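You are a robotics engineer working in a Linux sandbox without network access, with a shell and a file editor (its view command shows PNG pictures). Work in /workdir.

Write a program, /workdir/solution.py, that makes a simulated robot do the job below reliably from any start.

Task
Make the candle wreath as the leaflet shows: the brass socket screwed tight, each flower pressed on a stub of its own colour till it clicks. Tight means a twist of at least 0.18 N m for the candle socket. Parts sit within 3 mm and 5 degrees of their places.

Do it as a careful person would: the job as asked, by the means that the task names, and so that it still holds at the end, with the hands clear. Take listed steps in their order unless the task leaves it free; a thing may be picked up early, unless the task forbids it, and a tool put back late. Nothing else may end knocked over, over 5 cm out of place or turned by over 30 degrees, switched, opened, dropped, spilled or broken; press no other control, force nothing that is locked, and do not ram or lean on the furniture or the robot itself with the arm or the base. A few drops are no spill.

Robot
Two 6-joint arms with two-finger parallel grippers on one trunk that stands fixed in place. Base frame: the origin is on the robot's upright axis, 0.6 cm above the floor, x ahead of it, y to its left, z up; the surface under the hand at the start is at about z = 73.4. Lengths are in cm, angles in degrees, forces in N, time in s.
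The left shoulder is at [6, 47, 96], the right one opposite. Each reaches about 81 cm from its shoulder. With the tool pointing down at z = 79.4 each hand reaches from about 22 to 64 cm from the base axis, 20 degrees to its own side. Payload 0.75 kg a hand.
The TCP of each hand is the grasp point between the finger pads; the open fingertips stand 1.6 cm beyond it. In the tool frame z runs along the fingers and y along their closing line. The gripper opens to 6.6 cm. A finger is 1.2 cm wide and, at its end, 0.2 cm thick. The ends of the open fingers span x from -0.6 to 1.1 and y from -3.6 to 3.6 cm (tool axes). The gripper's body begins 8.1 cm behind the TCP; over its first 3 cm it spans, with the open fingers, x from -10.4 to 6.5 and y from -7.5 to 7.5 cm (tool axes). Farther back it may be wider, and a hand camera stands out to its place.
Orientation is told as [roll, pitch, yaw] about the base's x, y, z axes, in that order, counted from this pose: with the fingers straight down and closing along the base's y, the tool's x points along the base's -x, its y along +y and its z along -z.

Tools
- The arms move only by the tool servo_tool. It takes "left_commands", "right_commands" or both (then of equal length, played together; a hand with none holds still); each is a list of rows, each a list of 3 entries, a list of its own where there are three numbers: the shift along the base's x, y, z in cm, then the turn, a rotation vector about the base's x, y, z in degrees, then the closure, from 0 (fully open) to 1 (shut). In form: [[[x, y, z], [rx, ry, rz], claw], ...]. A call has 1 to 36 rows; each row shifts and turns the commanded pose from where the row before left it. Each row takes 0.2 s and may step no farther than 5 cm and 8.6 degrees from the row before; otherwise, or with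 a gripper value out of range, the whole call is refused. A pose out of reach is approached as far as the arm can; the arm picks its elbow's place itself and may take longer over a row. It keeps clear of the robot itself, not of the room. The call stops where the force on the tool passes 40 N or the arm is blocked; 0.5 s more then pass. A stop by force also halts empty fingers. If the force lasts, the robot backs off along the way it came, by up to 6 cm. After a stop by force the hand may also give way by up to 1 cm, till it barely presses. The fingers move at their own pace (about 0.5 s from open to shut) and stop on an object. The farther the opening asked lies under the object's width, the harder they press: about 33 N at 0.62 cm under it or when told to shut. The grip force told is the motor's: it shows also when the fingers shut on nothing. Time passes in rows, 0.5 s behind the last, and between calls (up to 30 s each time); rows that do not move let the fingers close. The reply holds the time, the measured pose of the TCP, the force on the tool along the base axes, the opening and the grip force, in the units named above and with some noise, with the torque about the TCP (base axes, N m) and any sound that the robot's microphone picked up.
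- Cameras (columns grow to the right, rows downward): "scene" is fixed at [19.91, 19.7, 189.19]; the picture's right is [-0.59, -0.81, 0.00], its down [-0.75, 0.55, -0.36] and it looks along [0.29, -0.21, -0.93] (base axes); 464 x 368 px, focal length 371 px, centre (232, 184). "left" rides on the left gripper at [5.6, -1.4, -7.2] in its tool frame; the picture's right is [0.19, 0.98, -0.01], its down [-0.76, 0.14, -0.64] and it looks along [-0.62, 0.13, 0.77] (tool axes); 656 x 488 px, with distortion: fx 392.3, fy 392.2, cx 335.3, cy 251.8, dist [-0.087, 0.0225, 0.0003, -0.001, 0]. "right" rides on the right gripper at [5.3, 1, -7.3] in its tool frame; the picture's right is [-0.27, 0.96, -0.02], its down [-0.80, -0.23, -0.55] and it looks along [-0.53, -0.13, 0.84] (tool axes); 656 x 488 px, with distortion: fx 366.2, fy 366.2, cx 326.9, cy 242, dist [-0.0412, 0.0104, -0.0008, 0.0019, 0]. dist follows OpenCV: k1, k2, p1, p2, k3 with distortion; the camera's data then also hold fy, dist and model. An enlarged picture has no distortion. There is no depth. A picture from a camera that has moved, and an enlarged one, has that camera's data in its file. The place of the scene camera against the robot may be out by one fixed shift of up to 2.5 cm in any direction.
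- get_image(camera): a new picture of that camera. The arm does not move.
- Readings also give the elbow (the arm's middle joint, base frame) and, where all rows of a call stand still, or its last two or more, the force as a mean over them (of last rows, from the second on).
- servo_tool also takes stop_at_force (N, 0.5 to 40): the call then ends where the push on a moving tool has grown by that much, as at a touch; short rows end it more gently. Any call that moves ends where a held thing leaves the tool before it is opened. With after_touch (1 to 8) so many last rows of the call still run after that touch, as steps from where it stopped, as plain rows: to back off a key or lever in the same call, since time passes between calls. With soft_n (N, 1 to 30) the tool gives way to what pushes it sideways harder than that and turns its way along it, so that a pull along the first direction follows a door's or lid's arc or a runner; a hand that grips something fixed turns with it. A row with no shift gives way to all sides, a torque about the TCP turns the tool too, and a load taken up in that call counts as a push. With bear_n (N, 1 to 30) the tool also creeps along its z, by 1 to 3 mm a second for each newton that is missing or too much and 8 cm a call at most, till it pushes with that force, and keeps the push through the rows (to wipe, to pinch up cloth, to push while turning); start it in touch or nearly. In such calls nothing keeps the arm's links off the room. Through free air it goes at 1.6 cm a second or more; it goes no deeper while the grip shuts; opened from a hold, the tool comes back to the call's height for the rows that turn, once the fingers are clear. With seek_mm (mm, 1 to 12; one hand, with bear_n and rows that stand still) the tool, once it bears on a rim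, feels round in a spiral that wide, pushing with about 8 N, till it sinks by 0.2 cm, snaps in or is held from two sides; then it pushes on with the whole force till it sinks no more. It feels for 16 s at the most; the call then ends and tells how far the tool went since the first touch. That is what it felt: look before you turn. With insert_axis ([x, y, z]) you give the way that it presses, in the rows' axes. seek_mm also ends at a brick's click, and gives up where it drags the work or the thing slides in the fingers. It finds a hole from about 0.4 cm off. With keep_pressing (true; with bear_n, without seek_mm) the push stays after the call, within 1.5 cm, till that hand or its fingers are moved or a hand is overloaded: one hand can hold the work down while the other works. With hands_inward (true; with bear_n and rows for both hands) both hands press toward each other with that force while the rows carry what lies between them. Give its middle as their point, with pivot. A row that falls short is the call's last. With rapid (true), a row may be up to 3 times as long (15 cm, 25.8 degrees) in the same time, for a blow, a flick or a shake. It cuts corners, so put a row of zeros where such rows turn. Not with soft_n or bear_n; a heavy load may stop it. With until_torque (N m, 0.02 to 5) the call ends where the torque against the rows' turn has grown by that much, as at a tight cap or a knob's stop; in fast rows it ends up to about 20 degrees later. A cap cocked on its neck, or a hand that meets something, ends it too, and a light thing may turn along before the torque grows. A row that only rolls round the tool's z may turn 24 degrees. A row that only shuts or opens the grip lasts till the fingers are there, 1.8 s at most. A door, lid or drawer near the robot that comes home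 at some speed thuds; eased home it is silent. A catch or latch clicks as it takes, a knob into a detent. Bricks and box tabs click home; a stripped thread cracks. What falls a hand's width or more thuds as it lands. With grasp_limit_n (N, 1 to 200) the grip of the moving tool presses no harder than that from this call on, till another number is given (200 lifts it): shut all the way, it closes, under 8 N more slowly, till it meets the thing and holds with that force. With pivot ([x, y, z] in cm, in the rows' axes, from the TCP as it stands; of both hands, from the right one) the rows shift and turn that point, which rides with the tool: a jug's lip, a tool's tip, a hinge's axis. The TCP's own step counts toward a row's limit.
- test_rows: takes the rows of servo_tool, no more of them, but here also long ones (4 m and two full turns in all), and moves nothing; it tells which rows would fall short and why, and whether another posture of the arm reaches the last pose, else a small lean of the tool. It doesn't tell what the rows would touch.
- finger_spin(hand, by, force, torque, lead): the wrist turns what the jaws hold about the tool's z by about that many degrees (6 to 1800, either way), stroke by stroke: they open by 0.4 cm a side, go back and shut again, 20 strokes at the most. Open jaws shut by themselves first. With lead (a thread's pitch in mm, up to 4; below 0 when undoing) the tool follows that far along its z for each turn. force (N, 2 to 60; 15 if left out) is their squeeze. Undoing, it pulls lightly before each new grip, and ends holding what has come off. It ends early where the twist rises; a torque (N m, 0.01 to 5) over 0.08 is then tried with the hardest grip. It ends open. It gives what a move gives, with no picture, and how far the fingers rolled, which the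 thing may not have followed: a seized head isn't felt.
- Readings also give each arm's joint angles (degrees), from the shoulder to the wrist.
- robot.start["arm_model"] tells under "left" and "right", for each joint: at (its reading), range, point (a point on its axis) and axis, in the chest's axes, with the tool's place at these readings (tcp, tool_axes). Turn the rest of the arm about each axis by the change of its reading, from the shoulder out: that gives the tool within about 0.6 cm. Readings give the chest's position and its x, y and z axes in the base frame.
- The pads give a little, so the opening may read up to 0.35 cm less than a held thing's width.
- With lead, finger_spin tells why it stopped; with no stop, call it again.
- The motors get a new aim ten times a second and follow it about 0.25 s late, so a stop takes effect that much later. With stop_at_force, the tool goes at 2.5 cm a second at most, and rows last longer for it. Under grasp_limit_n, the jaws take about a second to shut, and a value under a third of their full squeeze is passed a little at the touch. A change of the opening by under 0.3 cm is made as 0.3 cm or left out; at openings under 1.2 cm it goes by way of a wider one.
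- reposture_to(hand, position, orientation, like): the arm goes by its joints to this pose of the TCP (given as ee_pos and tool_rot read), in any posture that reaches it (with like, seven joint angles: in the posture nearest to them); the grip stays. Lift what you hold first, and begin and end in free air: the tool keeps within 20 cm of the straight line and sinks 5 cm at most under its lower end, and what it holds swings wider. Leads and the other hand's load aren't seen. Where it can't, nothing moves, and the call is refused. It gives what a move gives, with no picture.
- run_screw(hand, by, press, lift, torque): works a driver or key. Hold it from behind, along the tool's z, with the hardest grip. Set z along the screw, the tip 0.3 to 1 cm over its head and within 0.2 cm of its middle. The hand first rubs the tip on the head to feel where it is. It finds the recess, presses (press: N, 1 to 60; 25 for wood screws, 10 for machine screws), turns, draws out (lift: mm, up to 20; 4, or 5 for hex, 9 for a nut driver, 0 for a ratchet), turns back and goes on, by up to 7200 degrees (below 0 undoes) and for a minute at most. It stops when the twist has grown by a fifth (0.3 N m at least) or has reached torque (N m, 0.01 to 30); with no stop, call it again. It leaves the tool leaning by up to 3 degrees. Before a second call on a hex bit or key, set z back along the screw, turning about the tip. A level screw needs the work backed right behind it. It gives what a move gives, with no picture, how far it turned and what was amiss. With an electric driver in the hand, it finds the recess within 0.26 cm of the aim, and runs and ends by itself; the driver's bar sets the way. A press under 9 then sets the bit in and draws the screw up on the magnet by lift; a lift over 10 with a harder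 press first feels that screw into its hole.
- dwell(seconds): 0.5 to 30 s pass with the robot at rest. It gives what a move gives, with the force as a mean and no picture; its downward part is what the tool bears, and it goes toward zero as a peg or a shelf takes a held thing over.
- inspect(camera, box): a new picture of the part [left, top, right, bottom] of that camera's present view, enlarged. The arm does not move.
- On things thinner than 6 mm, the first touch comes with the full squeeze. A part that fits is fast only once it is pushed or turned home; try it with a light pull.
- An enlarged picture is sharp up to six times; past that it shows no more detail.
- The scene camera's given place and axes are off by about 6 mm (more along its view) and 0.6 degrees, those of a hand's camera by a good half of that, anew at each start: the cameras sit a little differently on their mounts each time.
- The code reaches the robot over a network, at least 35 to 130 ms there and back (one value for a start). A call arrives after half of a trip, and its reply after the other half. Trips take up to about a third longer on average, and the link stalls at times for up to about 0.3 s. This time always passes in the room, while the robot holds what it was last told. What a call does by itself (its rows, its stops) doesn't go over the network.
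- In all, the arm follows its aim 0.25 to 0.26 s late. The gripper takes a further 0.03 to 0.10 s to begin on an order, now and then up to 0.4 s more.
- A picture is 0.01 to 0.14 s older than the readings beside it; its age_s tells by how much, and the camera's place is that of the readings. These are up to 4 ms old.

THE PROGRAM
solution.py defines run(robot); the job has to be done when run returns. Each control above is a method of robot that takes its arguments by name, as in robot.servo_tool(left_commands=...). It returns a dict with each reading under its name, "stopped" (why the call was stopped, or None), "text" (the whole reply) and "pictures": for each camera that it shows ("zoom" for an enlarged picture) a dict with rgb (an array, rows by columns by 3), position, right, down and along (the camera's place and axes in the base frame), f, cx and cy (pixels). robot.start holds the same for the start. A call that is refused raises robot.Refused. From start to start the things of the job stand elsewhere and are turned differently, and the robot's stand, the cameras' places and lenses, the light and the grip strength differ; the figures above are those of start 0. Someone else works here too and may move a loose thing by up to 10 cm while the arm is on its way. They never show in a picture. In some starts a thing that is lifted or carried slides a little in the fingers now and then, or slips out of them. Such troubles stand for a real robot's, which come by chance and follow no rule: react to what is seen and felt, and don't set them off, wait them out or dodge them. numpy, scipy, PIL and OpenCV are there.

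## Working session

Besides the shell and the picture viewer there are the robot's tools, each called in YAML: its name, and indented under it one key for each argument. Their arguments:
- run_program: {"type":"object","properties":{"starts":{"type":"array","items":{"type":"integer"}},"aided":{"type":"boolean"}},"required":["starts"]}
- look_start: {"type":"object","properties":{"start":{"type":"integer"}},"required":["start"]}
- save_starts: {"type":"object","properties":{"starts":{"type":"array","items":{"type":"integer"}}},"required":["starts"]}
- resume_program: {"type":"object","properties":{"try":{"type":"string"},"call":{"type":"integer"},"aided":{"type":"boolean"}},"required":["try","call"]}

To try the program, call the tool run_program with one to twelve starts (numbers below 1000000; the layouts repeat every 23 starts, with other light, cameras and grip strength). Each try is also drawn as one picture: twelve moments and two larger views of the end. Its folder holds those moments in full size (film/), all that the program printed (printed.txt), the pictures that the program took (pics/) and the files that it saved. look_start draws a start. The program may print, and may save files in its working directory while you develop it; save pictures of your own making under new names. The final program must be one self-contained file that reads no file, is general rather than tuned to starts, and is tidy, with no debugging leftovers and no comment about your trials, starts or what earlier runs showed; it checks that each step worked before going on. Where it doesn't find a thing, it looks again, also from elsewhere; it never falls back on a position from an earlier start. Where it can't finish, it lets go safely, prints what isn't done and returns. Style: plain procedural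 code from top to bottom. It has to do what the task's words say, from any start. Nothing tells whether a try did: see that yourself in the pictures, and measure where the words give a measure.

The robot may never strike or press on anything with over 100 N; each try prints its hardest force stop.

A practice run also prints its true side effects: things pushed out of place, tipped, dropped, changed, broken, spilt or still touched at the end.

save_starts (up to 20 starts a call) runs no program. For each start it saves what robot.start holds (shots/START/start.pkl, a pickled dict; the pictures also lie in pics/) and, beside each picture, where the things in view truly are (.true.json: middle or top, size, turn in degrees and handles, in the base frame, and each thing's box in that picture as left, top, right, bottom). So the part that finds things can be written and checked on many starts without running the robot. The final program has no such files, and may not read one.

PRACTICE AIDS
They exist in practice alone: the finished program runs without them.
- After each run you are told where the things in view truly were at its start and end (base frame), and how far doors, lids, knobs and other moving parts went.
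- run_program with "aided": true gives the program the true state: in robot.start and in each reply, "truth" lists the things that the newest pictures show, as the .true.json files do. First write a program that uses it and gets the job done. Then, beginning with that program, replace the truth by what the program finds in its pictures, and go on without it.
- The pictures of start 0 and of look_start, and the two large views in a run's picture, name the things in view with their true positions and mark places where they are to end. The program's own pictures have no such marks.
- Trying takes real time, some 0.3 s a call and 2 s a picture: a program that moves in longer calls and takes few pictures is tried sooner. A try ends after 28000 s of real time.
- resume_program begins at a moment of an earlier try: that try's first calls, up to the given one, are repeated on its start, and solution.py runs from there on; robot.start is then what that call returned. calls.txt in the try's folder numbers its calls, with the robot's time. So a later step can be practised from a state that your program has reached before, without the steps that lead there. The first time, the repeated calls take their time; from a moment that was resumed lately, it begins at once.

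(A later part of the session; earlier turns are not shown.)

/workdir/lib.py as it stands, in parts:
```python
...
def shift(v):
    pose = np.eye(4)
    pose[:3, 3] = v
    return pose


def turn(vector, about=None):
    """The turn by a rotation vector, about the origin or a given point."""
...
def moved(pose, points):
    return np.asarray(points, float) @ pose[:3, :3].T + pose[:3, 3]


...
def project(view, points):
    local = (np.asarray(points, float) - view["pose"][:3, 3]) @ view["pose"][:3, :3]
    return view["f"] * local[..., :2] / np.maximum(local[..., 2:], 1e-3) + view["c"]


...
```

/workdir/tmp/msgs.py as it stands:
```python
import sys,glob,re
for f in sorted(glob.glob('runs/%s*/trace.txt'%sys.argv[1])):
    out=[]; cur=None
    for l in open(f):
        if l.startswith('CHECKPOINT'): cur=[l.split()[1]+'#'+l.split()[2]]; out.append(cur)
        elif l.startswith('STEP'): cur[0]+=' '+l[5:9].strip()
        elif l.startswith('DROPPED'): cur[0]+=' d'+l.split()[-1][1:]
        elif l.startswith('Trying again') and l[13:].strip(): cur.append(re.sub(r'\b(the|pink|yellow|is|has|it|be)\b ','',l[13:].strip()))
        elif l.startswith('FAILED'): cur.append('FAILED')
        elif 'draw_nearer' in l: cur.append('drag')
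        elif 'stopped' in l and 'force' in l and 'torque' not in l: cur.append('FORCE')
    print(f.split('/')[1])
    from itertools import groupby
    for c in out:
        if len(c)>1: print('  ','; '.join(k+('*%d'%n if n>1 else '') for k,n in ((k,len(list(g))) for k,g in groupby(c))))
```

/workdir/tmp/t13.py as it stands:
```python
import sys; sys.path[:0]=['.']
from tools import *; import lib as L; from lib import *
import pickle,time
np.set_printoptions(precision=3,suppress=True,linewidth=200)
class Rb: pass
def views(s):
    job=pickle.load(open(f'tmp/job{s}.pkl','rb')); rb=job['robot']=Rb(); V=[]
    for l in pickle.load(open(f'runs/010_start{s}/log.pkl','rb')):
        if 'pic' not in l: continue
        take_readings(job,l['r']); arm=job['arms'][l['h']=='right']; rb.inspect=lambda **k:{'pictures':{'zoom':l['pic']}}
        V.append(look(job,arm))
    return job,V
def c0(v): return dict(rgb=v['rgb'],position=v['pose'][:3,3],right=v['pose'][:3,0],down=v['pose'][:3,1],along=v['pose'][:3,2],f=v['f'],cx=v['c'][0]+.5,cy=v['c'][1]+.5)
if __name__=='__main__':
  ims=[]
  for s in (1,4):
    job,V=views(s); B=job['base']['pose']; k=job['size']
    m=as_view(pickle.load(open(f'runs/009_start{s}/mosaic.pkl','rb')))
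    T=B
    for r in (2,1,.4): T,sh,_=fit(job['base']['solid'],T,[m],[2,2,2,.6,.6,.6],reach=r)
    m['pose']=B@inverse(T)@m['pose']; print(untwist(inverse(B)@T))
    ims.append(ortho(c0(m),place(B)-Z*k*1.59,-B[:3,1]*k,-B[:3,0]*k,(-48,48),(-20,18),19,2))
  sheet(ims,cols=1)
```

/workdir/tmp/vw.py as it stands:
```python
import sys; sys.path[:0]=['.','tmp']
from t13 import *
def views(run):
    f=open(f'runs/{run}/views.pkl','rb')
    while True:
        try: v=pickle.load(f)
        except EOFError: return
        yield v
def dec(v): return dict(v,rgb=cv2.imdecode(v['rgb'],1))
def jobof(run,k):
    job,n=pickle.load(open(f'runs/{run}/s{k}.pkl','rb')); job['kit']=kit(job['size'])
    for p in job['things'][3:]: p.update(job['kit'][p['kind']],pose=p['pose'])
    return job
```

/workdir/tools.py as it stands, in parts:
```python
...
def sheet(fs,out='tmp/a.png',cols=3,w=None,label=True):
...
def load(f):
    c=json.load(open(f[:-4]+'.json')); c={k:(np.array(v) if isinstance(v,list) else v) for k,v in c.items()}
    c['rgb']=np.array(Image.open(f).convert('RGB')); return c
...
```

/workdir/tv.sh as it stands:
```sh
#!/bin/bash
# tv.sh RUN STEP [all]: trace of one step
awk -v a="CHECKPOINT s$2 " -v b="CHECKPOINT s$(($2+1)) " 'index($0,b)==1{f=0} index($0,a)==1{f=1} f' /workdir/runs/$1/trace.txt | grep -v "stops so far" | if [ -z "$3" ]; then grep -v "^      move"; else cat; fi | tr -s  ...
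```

run_program:
  starts: [12,13,14,15,16,17,18,19,20,21,22]

```text
start 12: the program ran to its end; ended at 1484 s after 1023 calls; force stops 0; side effects: none; picture: runs/040_start12/film.png
truly, at the start (base frame, cm): leafy arc middle [70.2, 20.6, 76.7], turned -30.0 degrees; leafy arc middle [65.6, 5.0, 76.7], turned -87.0 degrees; leafy arc middle [71.1, -45.5, 75.7], turned 84.0 degrees; leafy arc middle [58.7, -46.8, 76.7], turned -83.0 degrees; brass drip ring middle [41.2, 10.3, 76.3], turned -160.0 degrees; battery candle middle [46.3, -24.8, 79.5], turned 174.0 degrees; clear chimney middle [44.6, -37.4, 80.7], turned -29.0 degrees; purple bow middle [44.0, 27.0, 76.3], turned 168.0 degrees; pink silk flower middle [56.6, 10.3, 77.2], turned 41.0 degrees; yellow silk flower middle [36.5, -22.9, 76.2], turned -85.0 degrees; pink silk flower middle [58.0, -29.6, 77.2], turned -124.0 degrees; yellow silk flower middle [37.6, -17.1, 76.2], turned 87.0 degrees; pink silk flower middle [50.7, 35.7, 76.2], turned 179.0 degrees; yellow silk flower middle [38.1, -49.8, 77.2], turned -69.0 degrees; pink silk flower middle [56.9, 37.3, 76.2], turned 125.0 degrees; yellow silk flower middle [51.6, 20.8, 77.2], turned 114.0 degrees
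truly, at the end (base frame, cm): leafy arc middle [57.0, -6.3, 78.3], turned -48.0 degrees; leafy arc middle [46.9, -15.6, 78.3], turned 133.0 degrees; leafy arc middle [47.3, -5.8, 78.3], turned 43.0 degrees; leafy arc middle [56.6, -16.0, 78.3], turned -137.0 degrees; brass drip ring middle [52.0, -11.0, 77.8], turned -131.0 degrees; battery candle middle [52.0, -10.9, 83.0], turned 128.0 degrees; clear chimney middle [52.1, -10.9, 82.5], turned -1.0 degrees; purple bow middle [41.3, -10.5, 79.7], turned 87.0 degrees; pink silk flower middle [49.3, -3.7, 81.0], turned 24.0 degrees; yellow silk flower middle [59.0, -14.2, 81.0], turned -141.0 degrees; pink silk flower middle [59.2, -8.3, 81.0], turned -137.0 degrees; yellow silk flower middle [48.7, -17.9, 81.0], turned 22.0 degrees; pink silk flower middle [54.6, -18.2, 81.0], turned 63.0 degrees; yellow silk flower middle [55.2, -3.9, 81.0], turned -100.0 degrees; pink silk flower middle [44.7, -13.6, 81.0], turned -15.0 degrees; yellow silk flower middle [45.0, -7.7, 81.0], turned 66.0 degrees
ri71 so169 ar66 ar40 ar40 ar57 pi35 pi55 pi32 pi35 ye54 ye48 ye38 ye31 bo104 ca41 ch38
2683s cpu 206 mem 316

start 13: the program ran to its end; ended at 1401 s after 951 calls; force stops 0; side effects: none; picture: runs/040_start13/film.png
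truly, at the start (base frame, cm): leafy arc middle [71.4, 40.5, 76.9], turned -63.0 degrees; leafy arc middle [65.6, 15.5, 76.9], turned -50.0 degrees; leafy arc middle [63.6, -16.7, 76.9], turned -119.0 degrees; leafy arc middle [64.8, -41.6, 76.9], turned 89.0 degrees; brass drip ring middle [42.5, 17.2, 76.2], turned -97.0 degrees; battery candle middle [40.9, -4.0, 78.6], turned 67.0 degrees; clear chimney middle [46.1, -32.3, 80.8], turned 4.0 degrees; purple bow middle [52.4, 31.5, 78.1], turned -166.0 degrees; pink silk flower middle [77.4, 28.5, 76.3], turned 86.0 degrees; yellow silk flower middle [40.3, -16.4, 76.3], turned 57.0 degrees; pink silk flower middle [49.0, -21.0, 77.4], turned -94.0 degrees; yellow silk flower middle [65.6, 28.6, 77.4], turned 113.0 degrees; pink silk flower middle [55.7, 43.0, 76.3], turned -173.0 degrees; yellow silk flower middle [42.6, -25.4, 77.4], turned -170.0 degrees; pink silk flower middle [54.2, 20.4, 77.4], turned -56.0 degrees; yellow silk flower middle [46.4, -43.3, 76.3], turned -97.0 degrees
truly, at the end (base frame, cm): leafy arc middle [50.8, 6.4, 78.4], turned 44.0 degrees; leafy arc middle [60.2, 6.3, 78.4], turned -46.0 degrees; leafy arc middle [60.1, -3.2, 78.4], turned -136.0 degrees; leafy arc middle [50.6, -3.1, 78.4], turned 134.0 degrees; brass drip ring middle [55.4, 1.6, 78.0], turned -126.0 degrees; battery candle middle [55.5, 1.5, 83.1], turned 51.0 degrees; clear chimney middle [55.5, 1.6, 82.5], turned -74.0 degrees; purple bow middle [45.0, 1.7, 79.8], turned 89.0 degrees; pink silk flower middle [48.4, -1.2, 81.0], turned 144.0 degrees; yellow silk flower middle [58.4, 8.5, 81.0], turned 28.0 degrees; pink silk flower middle [58.2, -5.5, 81.0], turned -20.0 degrees; yellow silk flower middle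 [62.4, -1.4, 81.0], turned -98.0 degrees; pink silk flower middle [62.5, 4.3, 81.0], turned 60.0 degrees; yellow silk flower middle [52.4, -5.4, 81.0], turned -97.0 degrees; pink silk flower middle [52.7, 8.6, 81.0], turned 89.0 degrees; yellow silk flower middle [48.5, 4.6, 81.0], turned -120.0 degrees
ri118 so120 ar35 ar40 ar50 ar35 pi48 pi34 pi47 pi55 ye34 ye31 ye30 ye62 bo65 ca40 ch37
2652s cpu 206 mem 336

start 14: the program ran to its end; ended at 1414 s after 988 calls; force stops 0; side effects: none; picture: runs/040_start14/film.png
truly, at the start (base frame, cm): leafy arc middle [63.5, 31.4, 76.2], turned 116.0 degrees; leafy arc middle [59.4, 43.9, 75.1], turned -170.0 degrees; leafy arc middle [64.9, -23.0, 76.2], turned -55.0 degrees; leafy arc middle [70.4, -38.9, 76.2], turned 19.0 degrees; brass drip ring middle [30.7, -2.6, 74.7], turned -74.0 degrees; battery candle middle [48.3, -31.0, 79.0], turned 39.0 degrees; clear chimney middle [43.7, -39.5, 80.3], turned -117.0 degrees; purple bow middle [66.2, 20.0, 75.7], turned -119.0 degrees; pink silk flower middle [57.7, 11.4, 76.7], turned -49.0 degrees; yellow silk flower middle [39.3, -16.2, 75.6], turned -17.0 degrees; pink silk flower middle [45.1, 36.6, 76.7], turned -151.0 degrees; yellow silk flower middle [47.6, 13.2, 76.7], turned -35.0 degrees; pink silk flower middle [58.6, -45.7, 76.7], turned -19.0 degrees; yellow silk flower middle [38.3, -34.1, 75.6], turned -180.0 degrees; pink silk flower middle [74.0, 23.9, 75.6], turned 112.0 degrees; yellow silk flower middle [55.0, -24.6, 76.7], turned -7.0 degrees
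truly, at the end (base frame, cm): leafy arc middle [48.4, 0.5, 77.8], turned 49.0 degrees; leafy arc middle [58.7, -9.1, 77.8], turned -133.0 degrees; leafy arc middle [48.8, -9.5, 77.8], turned 137.0 degrees; leafy arc middle [58.3, 0.8, 77.8], turned -43.0 degrees; brass drip ring middle [53.6, -4.3, 77.3], turned -43.0 degrees; battery candle middle [53.5, -4.3, 82.6], turned 115.0 degrees; clear chimney middle [53.7, -4.2, 82.0], turned -7.0 degrees; purple bow middle [42.6, -4.8, 79.2], turned 92.0 degrees; pink silk flower middle [50.2, 2.8, 80.5], turned -80.0 degrees; yellow silk flower middle [46.1, -1.6, 80.5], turned 73.0 degrees; pink silk flower middle [56.9, -11.5, 80.5], turned 158.0 degrees; yellow silk flower middle [56.2, 3.1, 80.5], turned 8.0 degrees; pink silk flower middle [60.7, -1.0, 80.5], turned -18.0 degrees; yellow silk flower middle [50.8, -11.7, 80.5], turned -59.0 degrees; pink silk flower middle [46.4, -7.6, 80.5], turned 54.0 degrees; yellow silk flower middle [60.9, -7.0, 80.5], turned 31.0 degrees
ri72 so154 ar54 ar59 ar64 ar40 pi46 pi52 pi31 pi49 ye43 ye36 ye36 ye44 bo51 ca41 ch38
2656s cpu 199 mem 324

start 15: the program ran to its end; ended at 1593 s after 1077 calls; force stops 0; side effects: none; picture: runs/040_start15/film.png
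truly, at the start (base frame, cm): leafy arc middle [70.4, 33.1, 76.1], turned 30.0 degrees; leafy arc middle [69.7, 16.5, 76.1], turned 51.0 degrees; leafy arc middle [66.5, -21.3, 76.1], turned -91.0 degrees; leafy arc middle [69.0, -43.4, 75.9], turned 29.0 degrees; brass drip ring middle [47.9, 19.0, 75.6], turned -74.0 degrees; battery candle middle [41.3, -2.0, 77.7], turned 52.0 degrees; clear chimney middle [50.7, -30.5, 79.9], turned 27.0 degrees; purple bow middle [62.3, 22.3, 75.9], turned 178.0 degrees; pink silk flower middle [45.6, 34.4, 75.5], turned -22.0 degrees; yellow silk flower middle [44.5, -32.4, 76.5], turned -45.0 degrees; pink silk flower middle [51.1, 43.1, 75.5], turned 64.0 degrees; yellow silk flower middle [60.4, 13.2, 76.5], turned -107.0 degrees; pink silk flower middle [53.4, -17.6, 76.5], turned 116.0 degrees; yellow silk flower middle [47.5, -25.1, 76.5], turned 8.0 degrees; pink silk flower middle [62.7, 46.2, 75.5], turned -17.0 degrees; yellow silk flower middle [56.9, -43.4, 75.5], turned -115.0 degrees
truly, at the end (base frame, cm): leafy arc middle [62.0, 2.8, 77.5], turned -49.0 degrees; leafy arc middle [52.1, -5.9, 77.5], turned 130.0 degrees; leafy arc middle [61.4, -6.5, 77.5], turned -138.0 degrees; leafy arc middle [52.7, 3.4, 77.5], turned 43.0 degrees; brass drip ring middle [57.1, -1.5, 77.1], turned -71.0 degrees; battery candle middle [57.1, -1.5, 82.1], turned -147.0 degrees; clear chimney middle [57.2, -1.5, 81.6], turned 141.0 degrees; purple bow middle [46.9, -0.9, 78.9], turned 86.0 degrees; pink silk flower middle [50.1, -4.0, 80.1], turned 33.0 degrees; yellow silk flower middle [50.4, 1.7, 80.1], turned 18.0 degrees; pink silk flower middle [54.7, 5.5, 80.1], turned 77.0 degrees; yellow silk flower middle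 [60.3, 5.1, 80.1], turned -80.0 degrees; pink silk flower middle [59.5, -8.5, 80.1], turned 95.0 degrees; yellow silk flower middle [53.8, -8.2, 80.1], turned 79.0 degrees; pink silk flower middle [64.1, 0.9, 80.1], turned -154.0 degrees; yellow silk flower middle [63.8, -4.8, 80.1], turned -140.0 degrees
ri91 so132 ar52 ar36 ar77 ar100 pi35 pi35 pi46 pi36 ye72 ye30 ye33 ye85 bo52 ca50 ch50
2960s cpu 217 mem 338

start 16: the program ran to its end; ended at 1651 s after 1137 calls; force stops 0; side effects: none; picture: runs/040_start16/film.png
truly, at the start (base frame, cm): leafy arc middle [64.3, 35.8, 76.8], turned -108.0 degrees; leafy arc middle [62.6, 19.6, 76.8], turned -77.0 degrees; leafy arc middle [65.4, -20.8, 76.8], turned 73.0 degrees; leafy arc middle [66.7, -39.9, 76.8], turned 38.0 degrees; brass drip ring middle [46.5, 48.0, 75.3], turned -85.0 degrees; battery candle middle [44.9, -33.7, 79.7], turned 49.0 degrees; clear chimney middle [43.2, -23.8, 80.9], turned -17.0 degrees; purple bow middle [39.4, 15.6, 77.0], turned -180.0 degrees; pink silk flower middle [49.6, -31.4, 77.3], turned 5.0 degrees; yellow silk flower middle [39.0, -4.5, 76.2], turned 39.0 degrees; pink silk flower middle [72.3, 26.3, 76.2], turned -170.0 degrees; yellow silk flower middle [55.5, -45.6, 76.2], turned 166.0 degrees; pink silk flower middle [42.9, 29.0, 77.3], turned -106.0 degrees; yellow silk flower middle [38.2, -11.1, 76.2], turned -6.0 degrees; pink silk flower middle [73.0, 38.8, 76.2], turned 2.0 degrees; yellow silk flower middle [48.7, 34.5, 77.3], turned 64.0 degrees
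truly, at the end (base frame, cm): leafy arc middle [59.7, -3.2, 78.4], turned -128.0 degrees; leafy arc middle [58.6, 6.7, 78.4], turned -38.0 degrees; leafy arc middle [49.8, -4.3, 78.4], turned 142.0 degrees; leafy arc middle [48.7, 5.6, 78.4], turned 53.0 degrees; brass drip ring middle [54.1, 1.1, 78.0], turned -125.0 degrees; battery candle middle [54.1, 1.2, 83.3], turned -125.0 degrees; clear chimney middle [54.2, 1.2, 82.7], turned -87.0 degrees; purple bow middle [43.3, -0.1, 79.9], turned 96.0 degrees; pink silk flower middle [58.0, -5.7, 81.2], turned 13.0 degrees; yellow silk flower middle [46.6, 3.4, 81.2], turned -37.0 degrees; pink silk flower middle [47.3, -2.7, 81.2], turned 136.0 degrees; yellow silk flower middle [52.0, -6.4, 81.2], turned 171.0 degrees; pink silk flower middle [50.3, 8.1, 81.2], turned -85.0 degrees; yellow silk flower middle [61.8, -1.0, 81.2], turned 13.0 degrees; pink silk flower middle [61.1, 5.0, 81.2], turned -38.0 degrees; yellow silk flower middle [56.4, 8.8, 81.2], turned 11.0 degrees
ri92 so328 ar39 ar41 ar69 ar36 pi31 pi32 pi32 pi36 ye47 ye37 ye59 ye47 bo50 ca34 ch51
2988s cpu 292 mem 353

start 17: the program ran to its end; ended at 1771 s after 1239 calls; force stops 0; side effects: none; picture: runs/040_start17/film.png
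truly, at the start (base frame, cm): leafy arc middle [66.2, 33.4, 75.7], turned 85.0 degrees; leafy arc middle [63.4, 19.7, 75.7], turned -86.0 degrees; leafy arc middle [74.4, -34.6, 74.6], turned 65.0 degrees; leafy arc middle [62.1, -35.6, 75.7], turned -46.0 degrees; brass drip ring middle [39.7, 29.4, 74.8], turned 148.0 degrees; battery candle middle [52.9, -42.7, 77.3], turned 50.0 degrees; clear chimney middle [46.5, -45.6, 78.5], turned -79.0 degrees; purple bow middle [50.1, 38.3, 75.2], turned 55.0 degrees; pink silk flower middle [34.7, 40.4, 75.1], turned 169.0 degrees; yellow silk flower middle [40.8, -27.1, 76.1], turned -122.0 degrees; pink silk flower middle [52.4, 47.3, 75.1], turned 119.0 degrees; yellow silk flower middle [55.1, -27.8, 76.1], turned 126.0 degrees; pink silk flower middle [54.5, 21.9, 76.1], turned 39.0 degrees; yellow silk flower middle [37.8, -33.4, 75.1], turned 104.0 degrees; pink silk flower middle [39.5, 17.3, 75.1], turned -112.0 degrees; yellow silk flower middle [54.9, -20.6, 76.1], turned 18.0 degrees
truly, at the end (base frame, cm): leafy arc middle [48.6, 6.1, 77.1], turned 46.0 degrees; leafy arc middle [57.9, 6.4, 77.1], turned -44.0 degrees; leafy arc middle [48.8, -3.2, 77.1], turned 136.0 degrees; leafy arc middle [58.1, -3.0, 77.1], turned -134.0 degrees; brass drip ring middle [53.4, 1.5, 76.7], turned -137.0 degrees; battery candle middle [53.4, 1.6, 81.7], turned -173.0 degrees; clear chimney middle [53.4, 1.6, 81.2], turned -122.0 degrees; purple bow middle [43.1, 1.3, 78.5], turned 91.0 degrees; pink silk flower middle [46.6, -1.5, 79.7], turned -75.0 degrees; yellow silk flower middle [56.1, 8.4, 79.7], turned -15.0 degrees; pink silk flower middle [56.4, -5.3, 79.7], turned 149.0 degrees; yellow silk flower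 middle [50.7, -5.4, 79.7], turned 127.0 degrees; pink silk flower middle [60.2, 4.5, 79.7], turned 70.0 degrees; yellow silk flower middle [46.5, 4.2, 79.7], turned 64.0 degrees; pink silk flower middle [50.4, 8.3, 79.7], turned -11.0 degrees; yellow silk flower middle [60.3, -1.2, 79.7], turned -42.0 degrees
Trying again: the ring is not where it was
ri74 so155 ar36 ar50 ar54 ar59 pi57 pi76 pi31 pi135 ye33 ye56 ye33 ye35 bo193 ca53 ch38
3132s cpu 322 mem 349

start 18: the program ran to its end; ended at 1421 s after 980 calls; force stops 0; side effects: none; picture: runs/040_start18/film.png
truly, at the start (base frame, cm): leafy arc middle [72.4, 38.0, 76.0], turned -13.0 degrees; leafy arc middle [70.7, 23.2, 76.0], turned 66.0 degrees; leafy arc middle [61.4, -20.2, 76.0], turned -77.0 degrees; leafy arc middle [62.9, -45.4, 75.9], turned 110.0 degrees; brass drip ring middle [63.1, 31.7, 75.6], turned -162.0 degrees; battery candle middle [34.0, -29.7, 77.7], turned 51.0 degrees; clear chimney middle [43.7, -39.4, 80.0], turned -18.0 degrees; purple bow middle [43.5, 27.7, 75.6], turned 97.0 degrees; pink silk flower middle [56.0, 22.5, 76.5], turned -91.0 degrees; yellow silk flower middle [43.2, -26.5, 76.5], turned -104.0 degrees; pink silk flower middle [40.3, 15.9, 75.4], turned -95.0 degrees; yellow silk flower middle [45.6, 41.1, 76.5], turned 172.0 degrees; pink silk flower middle [37.7, -41.0, 76.5], turned 99.0 degrees; yellow silk flower middle [36.5, -14.6, 75.4], turned -29.0 degrees; pink silk flower middle [62.7, 42.6, 75.4], turned 65.0 degrees; yellow silk flower middle [34.3, -21.6, 75.4], turned 17.0 degrees
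truly, at the end (base frame, cm): leafy arc middle [58.8, 5.7, 77.6], turned -51.0 degrees; leafy arc middle [48.1, -3.2, 77.6], turned 129.0 degrees; leafy arc middle [49.0, 6.6, 77.6], turned 39.0 degrees; leafy arc middle [57.8, -4.0, 77.6], turned -140.0 degrees; brass drip ring middle [53.5, 1.2, 77.1], turned 178.0 degrees; battery candle middle [53.4, 1.2, 82.3], turned -91.0 degrees; clear chimney middle [53.6, 1.3, 81.8], turned 97.0 degrees; purple bow middle [42.7, 2.2, 79.0], turned 84.0 degrees; pink silk flower middle [55.7, -6.2, 80.3], turned -155.0 degrees; yellow silk flower middle [49.8, -5.6, 80.3], turned -23.0 degrees; pink silk flower middle [51.2, 8.7, 80.3], turned -26.0 degrees; yellow silk flower middle [57.1, 8.1, 80.3], turned -139.0 degrees; pink silk flower middle [46.0, -1.0, 80.3], turned 94.0 degrees; yellow silk flower middle [60.3, -2.4, 80.3], turned -24.0 degrees; pink silk flower middle [60.9, 3.5, 80.3], turned 14.0 degrees; yellow silk flower middle [46.6, 4.9, 80.3], turned 131.0 degrees
ri72 so141 ar35 ar40 ar76 ar77 pi31 pi35 pi33 pi36 ye34 ye43 ye46 ye48 bo62 ca50 ch52
2640s cpu 191 mem 346

start 19: the program ran to its end; ended at 1449 s after 973 calls; force stops 0; side effects: none; picture: runs/040_start19/film.png
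truly, at the start (base frame, cm): leafy arc middle [75.8, 37.4, 75.0], turned -75.0 degrees; leafy arc middle [65.2, 23.7, 76.0], turned -104.0 degrees; leafy arc middle [72.0, -28.0, 75.5], turned -158.0 degrees; leafy arc middle [63.1, -40.4, 75.6], turned -158.0 degrees; brass drip ring middle [48.2, 18.8, 75.6], turned 103.0 degrees; clear chimney middle [39.9, -40.9, 78.8], turned -61.0 degrees; purple bow middle [73.2, 26.4, 76.1], turned 7.0 degrees; pink silk flower middle [59.5, -27.4, 76.4], turned 36.0 degrees; yellow silk flower middle [40.3, -17.5, 76.4], turned -143.0 degrees; pink silk flower middle [39.0, 22.5, 75.4], turned -11.0 degrees; yellow silk flower middle [35.5, -27.7, 75.4], turned -61.0 degrees; pink silk flower middle [67.6, 42.0, 76.4], turned -135.0 degrees; yellow silk flower middle [36.6, 0.0, 75.4], turned -143.0 degrees; pink silk flower middle [55.0, 45.9, 75.4], turned 67.0 degrees; yellow silk flower middle [49.0, 33.1, 76.4], turned 53.0 degrees; candle socket middle [47.4, 41.7, 76.6], turned 156.0 degrees
truly, at the end (base frame, cm): leafy arc middle [47.8, 0.1, 77.5], turned 133.0 degrees; leafy arc middle [57.3, 9.3, 77.5], turned -46.0 degrees; leafy arc middle [57.1, 0.0, 77.5], turned -136.0 degrees; leafy arc middle [48.0, 9.5, 77.5], turned 44.0 degrees; brass drip ring middle [52.5, 4.7, 77.0], turned 102.0 degrees; battery candle middle [52.6, 4.8, 82.0], turned -50.0 degrees; clear chimney middle [52.5, 4.8, 81.5], turned 81.0 degrees; purple bow middle [42.2, 4.9, 78.8], turned 88.0 degrees; pink silk flower middle [55.2, -2.2, 80.0], turned 94.0 degrees; yellow silk flower middle [49.5, -2.1, 80.0], turned -69.0 degrees; pink silk flower middle [49.8, 11.7, 80.0], turned -44.0 degrees; yellow silk flower middle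 [45.7, 7.7, 80.0], turned 88.0 degrees; pink silk flower middle [45.6, 2.0, 80.0], turned -148.0 degrees; yellow silk flower middle [59.3, 1.7, 80.0], turned 171.0 degrees; pink silk flower middle [59.5, 7.4, 80.0], turned -9.0 degrees; yellow silk flower middle [55.5, 11.5, 80.0], turned 112.0 degrees
Trying again: the ring is not where it was
ri64 so130 ar35 ar37 ar57 ar105 pi43 pi47 pi49 pi31 ye35 ye45 ye32 ye36 bo69 ca54 ch41
2562s cpu 224 mem 351

start 20: the program ran to its end; ended at 1729 s after 1162 calls; force stops 0; side effects: none; picture: runs/040_start20/film.png
truly, at the start (base frame, cm): leafy arc middle [61.4, 41.6, 75.9], turned 147.0 degrees; leafy arc middle [70.6, 27.1, 75.2], turned 79.0 degrees; leafy arc middle [67.6, -24.5, 76.3], turned 85.0 degrees; leafy arc middle [67.4, -39.4, 76.3], turned 102.0 degrees; brass drip ring middle [44.9, 15.7, 75.9], turned 178.0 degrees; battery candle middle [56.2, -22.1, 79.2], turned 133.0 degrees; clear chimney middle [59.3, -39.8, 80.4], turned -5.0 degrees; purple bow middle [39.2, 36.0, 75.9], turned -77.0 degrees; pink silk flower middle [51.6, 15.4, 76.8], turned -109.0 degrees; yellow silk flower middle [34.8, -27.9, 75.7], turned 21.0 degrees; pink silk flower middle [37.4, 23.0, 76.8], turned -179.0 degrees; yellow silk flower middle [44.5, 27.4, 76.8], turned 70.0 degrees; pink silk flower middle [36.6, 7.4, 75.7], turned 111.0 degrees; yellow silk flower middle [37.4, -13.2, 75.7], turned 31.0 degrees; pink silk flower middle [47.7, -30.1, 76.8], turned 163.0 degrees; yellow silk flower middle [49.3, -43.0, 76.8], turned 23.0 degrees
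truly, at the end (base frame, cm): leafy arc middle [57.4, -1.1, 77.9], turned -40.0 degrees; leafy arc middle [47.5, -2.0, 77.9], turned 50.0 degrees; leafy arc middle [58.3, -11.0, 77.9], turned -130.0 degrees; leafy arc middle [48.4, -11.9, 77.9], turned 140.0 degrees; brass drip ring middle [53.0, -6.4, 77.4], turned 34.0 degrees; battery candle middle [53.0, -6.4, 82.8], turned 137.0 degrees; clear chimney middle [53.1, -6.4, 82.2], turned -59.0 degrees; purple bow middle [42.0, -7.4, 79.3], turned 95.0 degrees; pink silk flower middle [49.2, 0.5, 80.6], turned -105.0 degrees; yellow silk flower middle [45.4, -4.1, 80.6], turned 77.0 degrees; pink silk flower middle [45.9, -10.2, 80.6], turned -80.0 degrees; yellow silk flower middle [50.6, -14.0, 80.6], turned -42.0 degrees; pink silk flower middle [59.9, -2.8, 80.6], turned 86.0 degrees; yellow silk flower middle [55.3, 1.1, 80.6], turned -68.0 degrees; pink silk flower middle [56.6, -13.5, 80.6], turned -121.0 degrees; yellow silk flower middle [60.5, -8.8, 80.6], turned 9.0 degrees
Trying again: the arc has slipped out of the fingers
Trying again: the bow is not where it was
ri71 so161 ar71 ar56 ar58 ar86 pi45 pi34 pi45 pi34 ye30 ye33 ye52 ye70 bo146 ca53 ch51
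2985s cpu 282 mem 357

start 21: the program ran to its end; ended at 2221 s after 1401 calls; force stops 3, the hardest at 47 N; side effects: none; picture: runs/040_start21/film.png
truly, at the start (base frame, cm): leafy arc middle [68.9, 35.8, 75.1], turned 86.0 degrees; leafy arc middle [64.4, 15.9, 75.1], turned 122.0 degrees; leafy arc middle [63.9, -22.9, 75.1], turned 122.0 degrees; leafy arc middle [67.9, -35.1, 75.1], turned 117.0 degrees; brass drip ring middle [42.9, 17.4, 74.7], turned -56.0 degrees; battery candle middle [38.3, -9.1, 76.8], turned -41.0 degrees; clear chimney middle [46.4, -38.0, 79.0], turned 170.0 degrees; purple bow middle [55.7, 44.3, 75.2], turned -66.0 degrees; pink silk flower middle [36.8, 33.3, 74.5], turned 170.0 degrees; yellow silk flower middle [63.7, -40.2, 75.6], turned 109.0 degrees; pink silk flower middle [50.6, 36.4, 75.6], turned -9.0 degrees; yellow silk flower middle [39.8, -29.5, 74.5], turned 177.0 degrees; pink silk flower middle [72.7, 23.8, 74.5], turned 154.0 degrees; yellow silk flower middle [38.6, -16.3, 74.5], turned -155.0 degrees; pink silk flower middle [61.7, 42.5, 74.5], turned -79.0 degrees; yellow silk flower middle [46.0, -28.5, 75.6], turned 134.0 degrees
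truly, at the end (base frame, cm): 
Trying again: the arc has slipped out of the fingers
Trying again: the right arm does not reach its goal
Trying again: the right arm does not reach its goal
Trying again: the fingers do not get round the arc
Trying again: the base is not where it was
FAILED 5 the arc could not be fitted
ri74 so138 ar60 ar51 ar74 pi31 pi69 pi34 pi72 ye47 ye84 ye72 ye70 bo49 ca39 ch41
3573s cpu 350 mem 357

start 22: the program ran to its end; ended at 1443 s after 960 calls; force stops 0; side effects: none; picture: runs/040_start22/film.png
truly, at the start (base frame, cm): leafy arc middle [73.5, 42.0, 76.1], turned 32.0 degrees; leafy arc middle [66.2, 20.8, 76.6], turned -74.0 degrees; leafy arc middle [65.2, -17.1, 76.6], turned 75.0 degrees; leafy arc middle [71.6, -33.7, 76.6], turned 13.0 degrees; brass drip ring middle [30.3, 19.4, 75.1], turned -173.0 degrees; battery candle middle [61.0, -27.3, 79.4], turned 122.0 degrees; clear chimney middle [34.8, -25.2, 76.9], turned -93.0 degrees; purple bow middle [41.5, 39.8, 76.1], turned 116.0 degrees; pink silk flower middle [39.4, 14.0, 76.0], turned -27.0 degrees; yellow silk flower middle [44.1, -13.6, 77.0], turned 66.0 degrees; pink silk flower middle [49.4, 34.6, 77.0], turned -17.0 degrees; yellow silk flower middle [54.5, 42.8, 77.0], turned -175.0 degrees; pink silk flower middle [60.1, 50.9, 76.0], turned 98.0 degrees; yellow silk flower middle [51.2, -41.8, 76.0], turned 157.0 degrees; pink silk flower middle [50.1, -23.6, 77.0], turned -96.0 degrees; yellow silk flower middle [61.1, -34.8, 77.0], turned 120.0 degrees
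truly, at the end (base frame, cm): leafy arc middle [49.2, 9.2, 78.1], turned 50.0 degrees; leafy arc middle [59.0, 10.0, 78.1], turned -41.0 degrees; leafy arc middle [49.9, -0.5, 78.1], turned 139.0 degrees; leafy arc middle [59.7, 0.3, 78.1], turned -131.0 degrees; brass drip ring middle [54.6, 4.7, 77.7], turned -99.0 degrees; battery candle middle [54.5, 4.7, 82.8], turned 109.0 degrees; clear chimney middle [54.7, 4.7, 82.3], turned -15.0 degrees; purple bow middle [43.8, 3.9, 79.5], turned 94.0 degrees; pink silk flower middle [51.0, 11.6, 80.8], turned -84.0 degrees; yellow silk flower middle [56.9, 12.0, 80.8], turned 144.0 degrees; pink silk flower middle [58.0, -2.2, 80.8], turned 16.0 degrees; yellow silk flower middle [61.8, 2.3, 80.8], turned 88.0 degrees; pink silk flower middle [61.4, 8.2, 80.8], turned 102.0 degrees; yellow silk flower middle [47.2, 7.1, 80.8], turned 140.0 degrees; pink silk flower middle [47.6, 1.2, 80.8], turned -10.0 degrees; yellow silk flower middle [52.1, -2.6, 80.8], turned -179.0 degrees
Trying again: the ring is not where it was
ri104 so133 ar35 ar60 ar52 ar37 pi35 pi33 pi32 pi32 ye46 ye74 ye32 ye31 bo54 ca67 ch38
2769s cpu 215 mem 324
```

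```bash
cd /workdir; python3 tmp/msgs.py 040 | tr '\n' ' ' | sed 's/040_start/\n/g' | tr -s ' ' | cut -c1-330; echo; ./tv.sh 040_start21 5 | grep -vE "^ base|jaws" | cut -c1-130 | head -60
```

```text
12 
13 
14 
15 s5#451 arc; drag 
16 
17 s0#66 ring; ring not where was s5#435 arc; drag s14#950 bow; drag*5; FORCE; drag 
18 s5#428 arc; drag 
19 s0#58 ring; ring not where was s5#381 arc; drag 
20 s4#423 arc; drag s5#481 arc; arc slipped out of fingers s14#910 bow; bow not where was 
21 s5#462 arc; arc slipped out of fingers; drag*2; right arm does not reach its goal; drag*4; right arm does not reach its goal; drag*4; fingers do not get round arc; base not where was; FAILED s16#1358 chim; FORCE*3 
22 s0#63 ring; ring not where was 

CHECKPOINT s5 462 t 760.7
STEP arc
 #462 grasp arc right wide 5.4
 fit[91] arc [-.09 .13 .15 .65 .7 .57] [.88] at [15.21 -30.76 -1.21] tilt 1.0
 fit[92] arc [.06 -.05 -.11 -.38 -.91 -.28] [.88 .81] at [15.3 -30.81 -1.39] tilt .3
 q [13. 66. 38. -18. 59. 50.] lean 23 w 3.33 True
 fit[93] arc [-.03 -.05 -.04 .15 0. -.22] [.61] at [15.29 -30.82 1.19] tilt .2 w [3.3]
 fit[94] arc [-0. -0. 0. .02 0. 0.] [.61] at [15.29 -30.83 1.19] tilt .2 w [3.3]
 #473 bring_over right
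 #474 stopped in row 6 (right hand: the held thing left the tool; the commanded pose is now the measured one
Trying again: the arc has slipped out of the fingers
 #474 open_hand right
 #493 survey
 #493 draw_nearer arc
 fit[94] arc [-.07 .03 .07 -.14 .19 -.11] [.75] at [24.31 -25.73 -2.33] tilt .2
 #515 survey arc
 #515 draw_nearer arc
 fit[95] arc [-.1 .03 .05 -.14 .14 -.1] [.77] at [26.24 -25.5 -2.35] tilt .2
Trying again: the right arm does not reach its goal
 #533 survey
 #533 draw_nearer arc
 fit[96] arc [-.01 .02 -0. .01 .07 0.] [.76] at [26.24 -25.48 -.4] tilt 179.8
 #555 survey arc
 #555 draw_nearer arc
 fit[97] arc [-.09 .03 .06 -.2 .22 -.06] [.79] at [24.69 -27.54 -2.35] tilt .3
 #577 survey arc
 #577 draw_nearer arc
 fit[98] arc [-.09 .03 .07 -.12 .16 -.21] [.78] at [25.42 -27.65 -2.33] tilt .2
 #599 survey arc
 #599 draw_nearer arc
 fit[99] arc [-.09 .03 .08 -.14 .15 -.16] [.75] at [26.03 -27.83 -2.33] tilt .2
Trying again: the right arm does not reach its goal
 #602 open_hand right
 #621 survey
 #621 draw_nearer arc
 fit[100] arc [.02 -.02 -.02 -.09 .06 .66] [.78] at [26.24 -27.4 -.39] tilt 179.7
 #643 survey arc
 #643 draw_nearer arc
 fit[101] arc [-.12 .07 .1 -.12 .27 -.01] [.79] at [24.42 -29.63 -2.31] tilt .3
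 #665 survey arc
 #665 draw_nearer arc
 fit[102] arc [-.11 .05 .1 -.1 .31 -.01] [.77] at [22.73 -30.26 -2.3] tilt .3
 #687 survey arc
 #687 grasp arc right wide 5.4
 fit[103] arc [-.06 .21 -.84 -.25 .4 .12] [.91] at [22.05 -31.22 -2.3] tilt .5
 q [-2. 55. 47. 22. 63. 113.] lean 26 w 5.35 False
 #689 draw_nearer arc
 #689 set_aside yellow flower
 #689 grasp yellow flower right wide 5.6
 fit[104] yellow flower [-.01 .04 .07 .04 .04 -0.] [.68] at [16.95 -41.47 .65] tilt 179.9
 fit[105] yellow flower [.01 .03 .06 .05 .05 0.] [.67 .65] at [16.96 -41.44 .71] tilt 179.9
 q [6. 62. 47. -15. 65. -109.] lean 15 w 2.67 True
 fit[106] yellow flower [.02 -0. .12 -.43 .03 -.12] [.53] at [17.2 -41.42 3.49] tilt 179.6 w [2.67]
 fit[107] yellow flower [-0. -0. 0. -0. -.03 -0.] [.53] at [17.2 -41.42 3.48] tilt 179.6 w [2.67]
 #699 put_down right
 #699 bring_over right
 q [25. 20. 123. -3. 51. -3.] lean 15 w 2.67 None
 fit[107] yellow flower [0. -.01 -.01 .42 .1 .11] [.58] at [-16.79 -29.86 3.9] tilt 179.4 w [2.67]
 fit[108] yellow flower [-0. 0. 0. -.07 -.01 -.02] [.58] at [-16.79 -29.86 3.9] tilt 179.5 w [2.67]
 #707 open_hand right
```

```bash
cd /workdir && cat > tmp/t66.py <<'E'
from vw import *
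ims=[]
for s in range(12,23):
    job=pickle.load(open(f'runs/040_start{s}/s0.pkl','rb'))[0]; m=job['mosaic']
    P=job['board']['pose']@shift([15.6,0,-.5])@turn(Y*30.3)
    c=project(m,moved(P,[[0,21.1,27],[0,-21.1,27],[0,-21.1,0],[0,21.1,0]]))
    ims.append(cv2.warpPerspective(m['rgb'],cv2.getPerspectiveTransform(np.float32(c),np.float32([[0,0],[520,0],[520,333],[0,333]])),(520,333),flags=cv2.INTER_CUBIC))
sheet(ims,cols=3,w=520,label=False)
E
python3 tmp/t66.py
```

```text
(no output)
```

View /workdir/tmp/a.png

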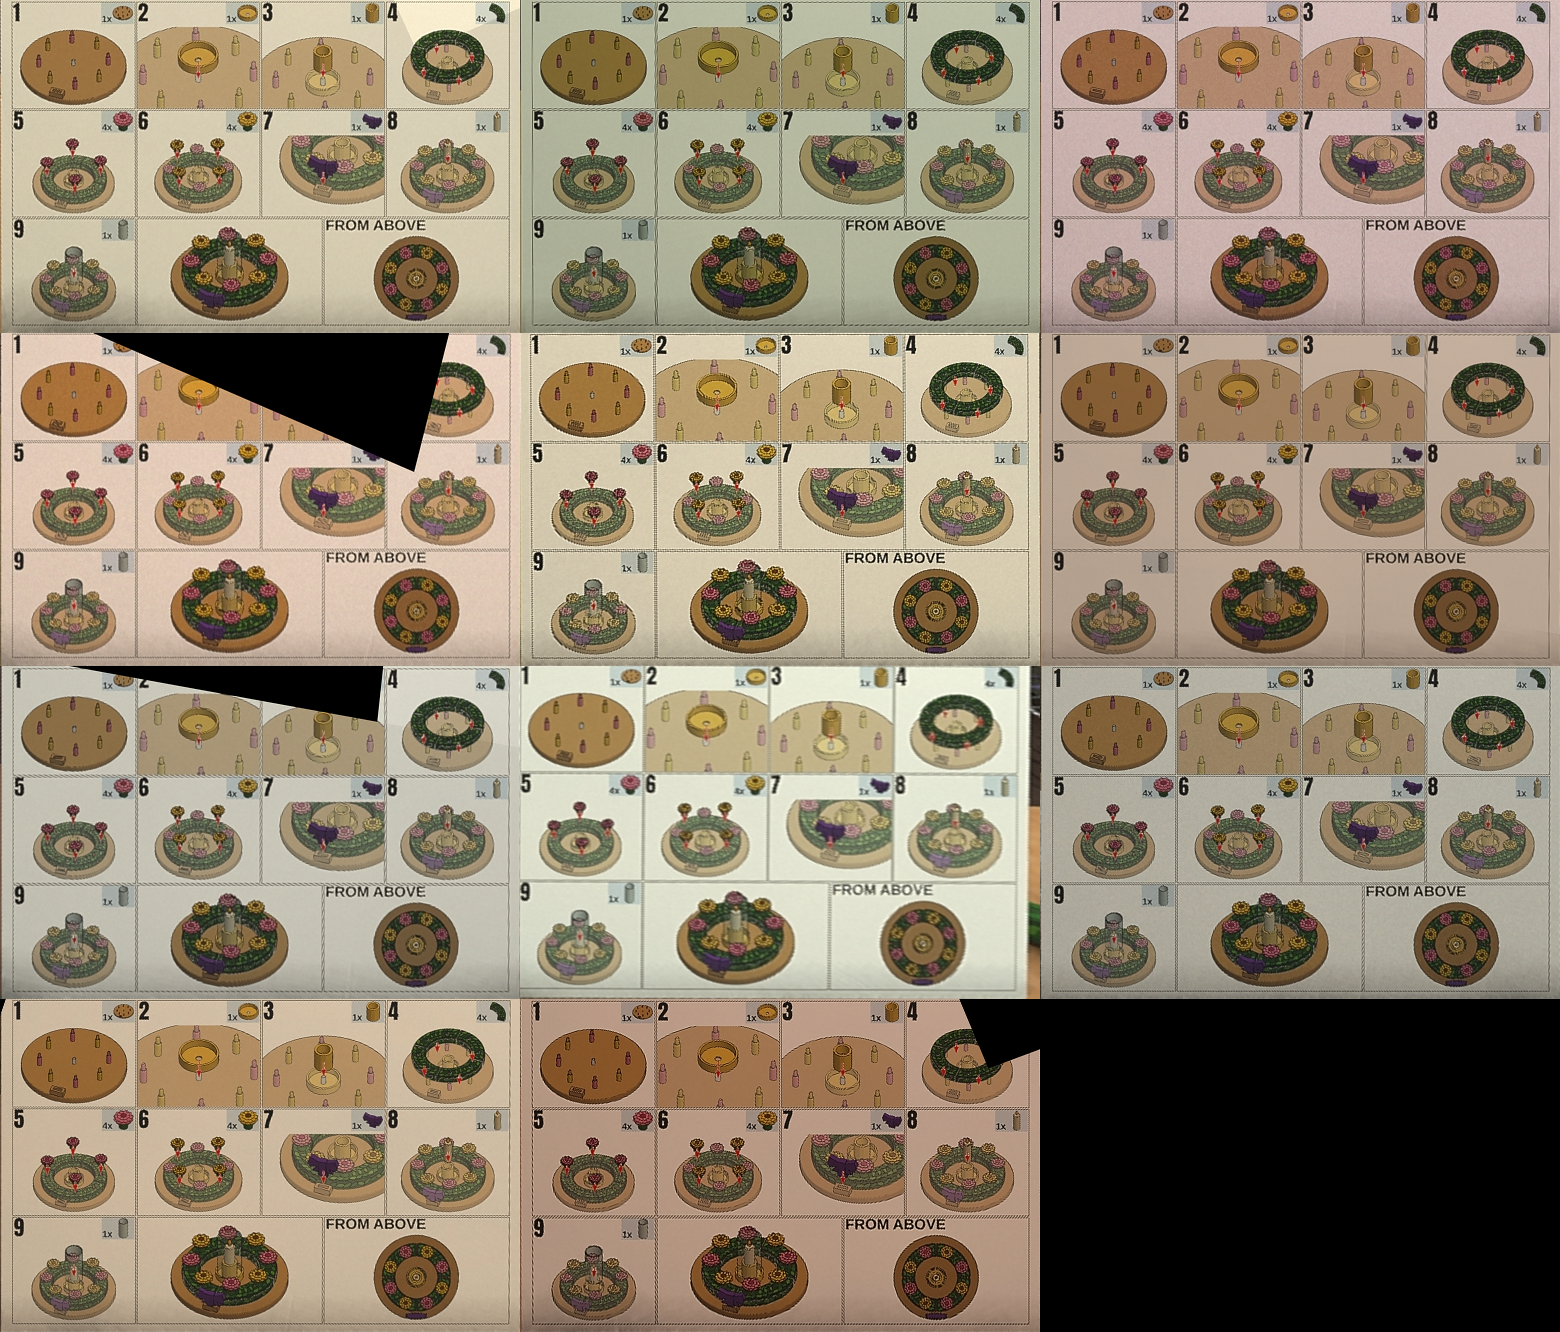

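```bash
cd /workdir && ./tv.sh 040_start21 5 | grep -vE "jaws" | cut -c1-130 | sed -n '61,200p' | grep -vE "flower|open_hand|bring_over"; ./tv.sh 040_start21 16 | tail -12 | cut -c1-170; tail -12 runs/040_start21/trace.txt | cut -c1-200; grep -E "^ *474 " runs/040_start21/calls.txt | cut -c1-400
```

```text
 fit[108] arc [.06 .03 0. .27 -.2 .03] [.84] at [22.13 -31.18 -.34] tilt 179.8
 #732 survey arc
 #732 grasp arc right wide 5.4
 fit[109] arc [.08 .28 -.87 -.2 .49 .06] [.92] at [21.51 -36.44 -2.32] tilt .5
 q [-8. 55. 48. 32. 64. 98.] lean 32 w 5.35 False
 #734 grasp arc right wide 4.7
 fit[110] arc [0. -0. 0. .11 -.33 -.06] [.78] at [21.53 -36.44 -.35] tilt 179.8
 fit[111] arc [0. .01 -0. -0. -.08 .02] [.77 .75] at [21.53 -36.43 -.35] tilt 179.9
Trying again: the fingers do not get round the arc
 #760 survey
 #760 grasp base right wide 5.0
 fit[112] base [.05 .02 .11 .03 .15 -.03] [.73] at [0. -0. 0.] tilt .1
 fit[113] base [-0. .02 .07 -.15 .14 -.01] [.72 .69] at [-0. 0. 0.] tilt .3
 q [57. 42. 83. -17. 48. 67.] lean 15 w 2.94 True
 base #775 lost [.03 .11]
Trying again: the base is not where it was
FAILED 5 the arc could not be fitted
 #791 survey
 fit[251] chimney [-0. -0. -0. -0. -.02 0.] [.7 .68] at [.05 .02 .81] tilt .2 w [4.52]
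 #1388 press_home right chimney
 push 4 z81.20 [.06 .05 -.01] [.4 -.1 -.1] [-.1 .1 6.9] q5 -6 tw -.04
 base #1394 [.47 .51 .47 .51] [.01 -.01 -0.] [[-.02 .11 .03] [-0.  .02 -.1]]
 fit[251] chimney [-.02 .01 -.01 .11 .57 -.05] [.64 .69] at [.07 .02 .32] tilt .2 w [4.49]
 fit[253] chimney [-0. 0. -0. 0. -.09 -0.] [.65 .69] at [.07 .02 .32] tilt .1 w [4.49]
 #1394 open_hand right
 jaws 6.6 tw before -.01
 #1397 check chimney
 base #1399 [.51 .42 .51 .42] [-.08 -0. -.35] [[-.06 .12 .03] [-.02 .01 -.06]]
 fit[253] chimney [.07 .08 .08 -.05 .03 -0.] [.66 .7] at [.1 .02 .28] tilt .1
RESULT chimney [.11 .08 .06]
    base #1394 [0.47 0.51 0.47 0.51] [ 0.01 -0.01 -0.  ] [array([-0.02,  0.11,  0.03]), array([-0.  ,  0.02, -0.1 ])]
    fit[251] chimney [-0.02  0.01 -0.01  0.11  0.57 -0.05] [0.64 0.69] at [0.07 0.02 0.32] tilt 0.2 w [4.49]
    fit[253] chimney [-0.    0.   -0.    0.   -0.09 -0.  ] [0.65 0.69] at [0.07 0.02 0.32] tilt 0.1 w [4.49]
  #1394 open_hand right
      jaws 6.6 tw before -0.01
  #1397 check chimney
    base #1399 [0.51 0.42 0.51 0.42] [-0.08 -0.   -0.35] [array([-0.06,  0.12,  0.03]), array([-0.02,  0.01, -0.06])]
    fit[253] chimney [ 0.07  0.08  0.08 -0.05  0.03 -0.  ] [0.66 0.7 ] at [0.1  0.02 0.28] tilt 0.1 w []
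RESULT chimney [0.11 0.08 0.06]
CHECKPOINT s17 1399 t 2212.7
ri74 so138 ar60 ar51 ar74 pi31 pi69 pi34 pi72 ye47 ye84 ye72 ye70 bo49 ca39 ch41
3573s cpu 350 mem 357
474 782.7 s servo_tool
```

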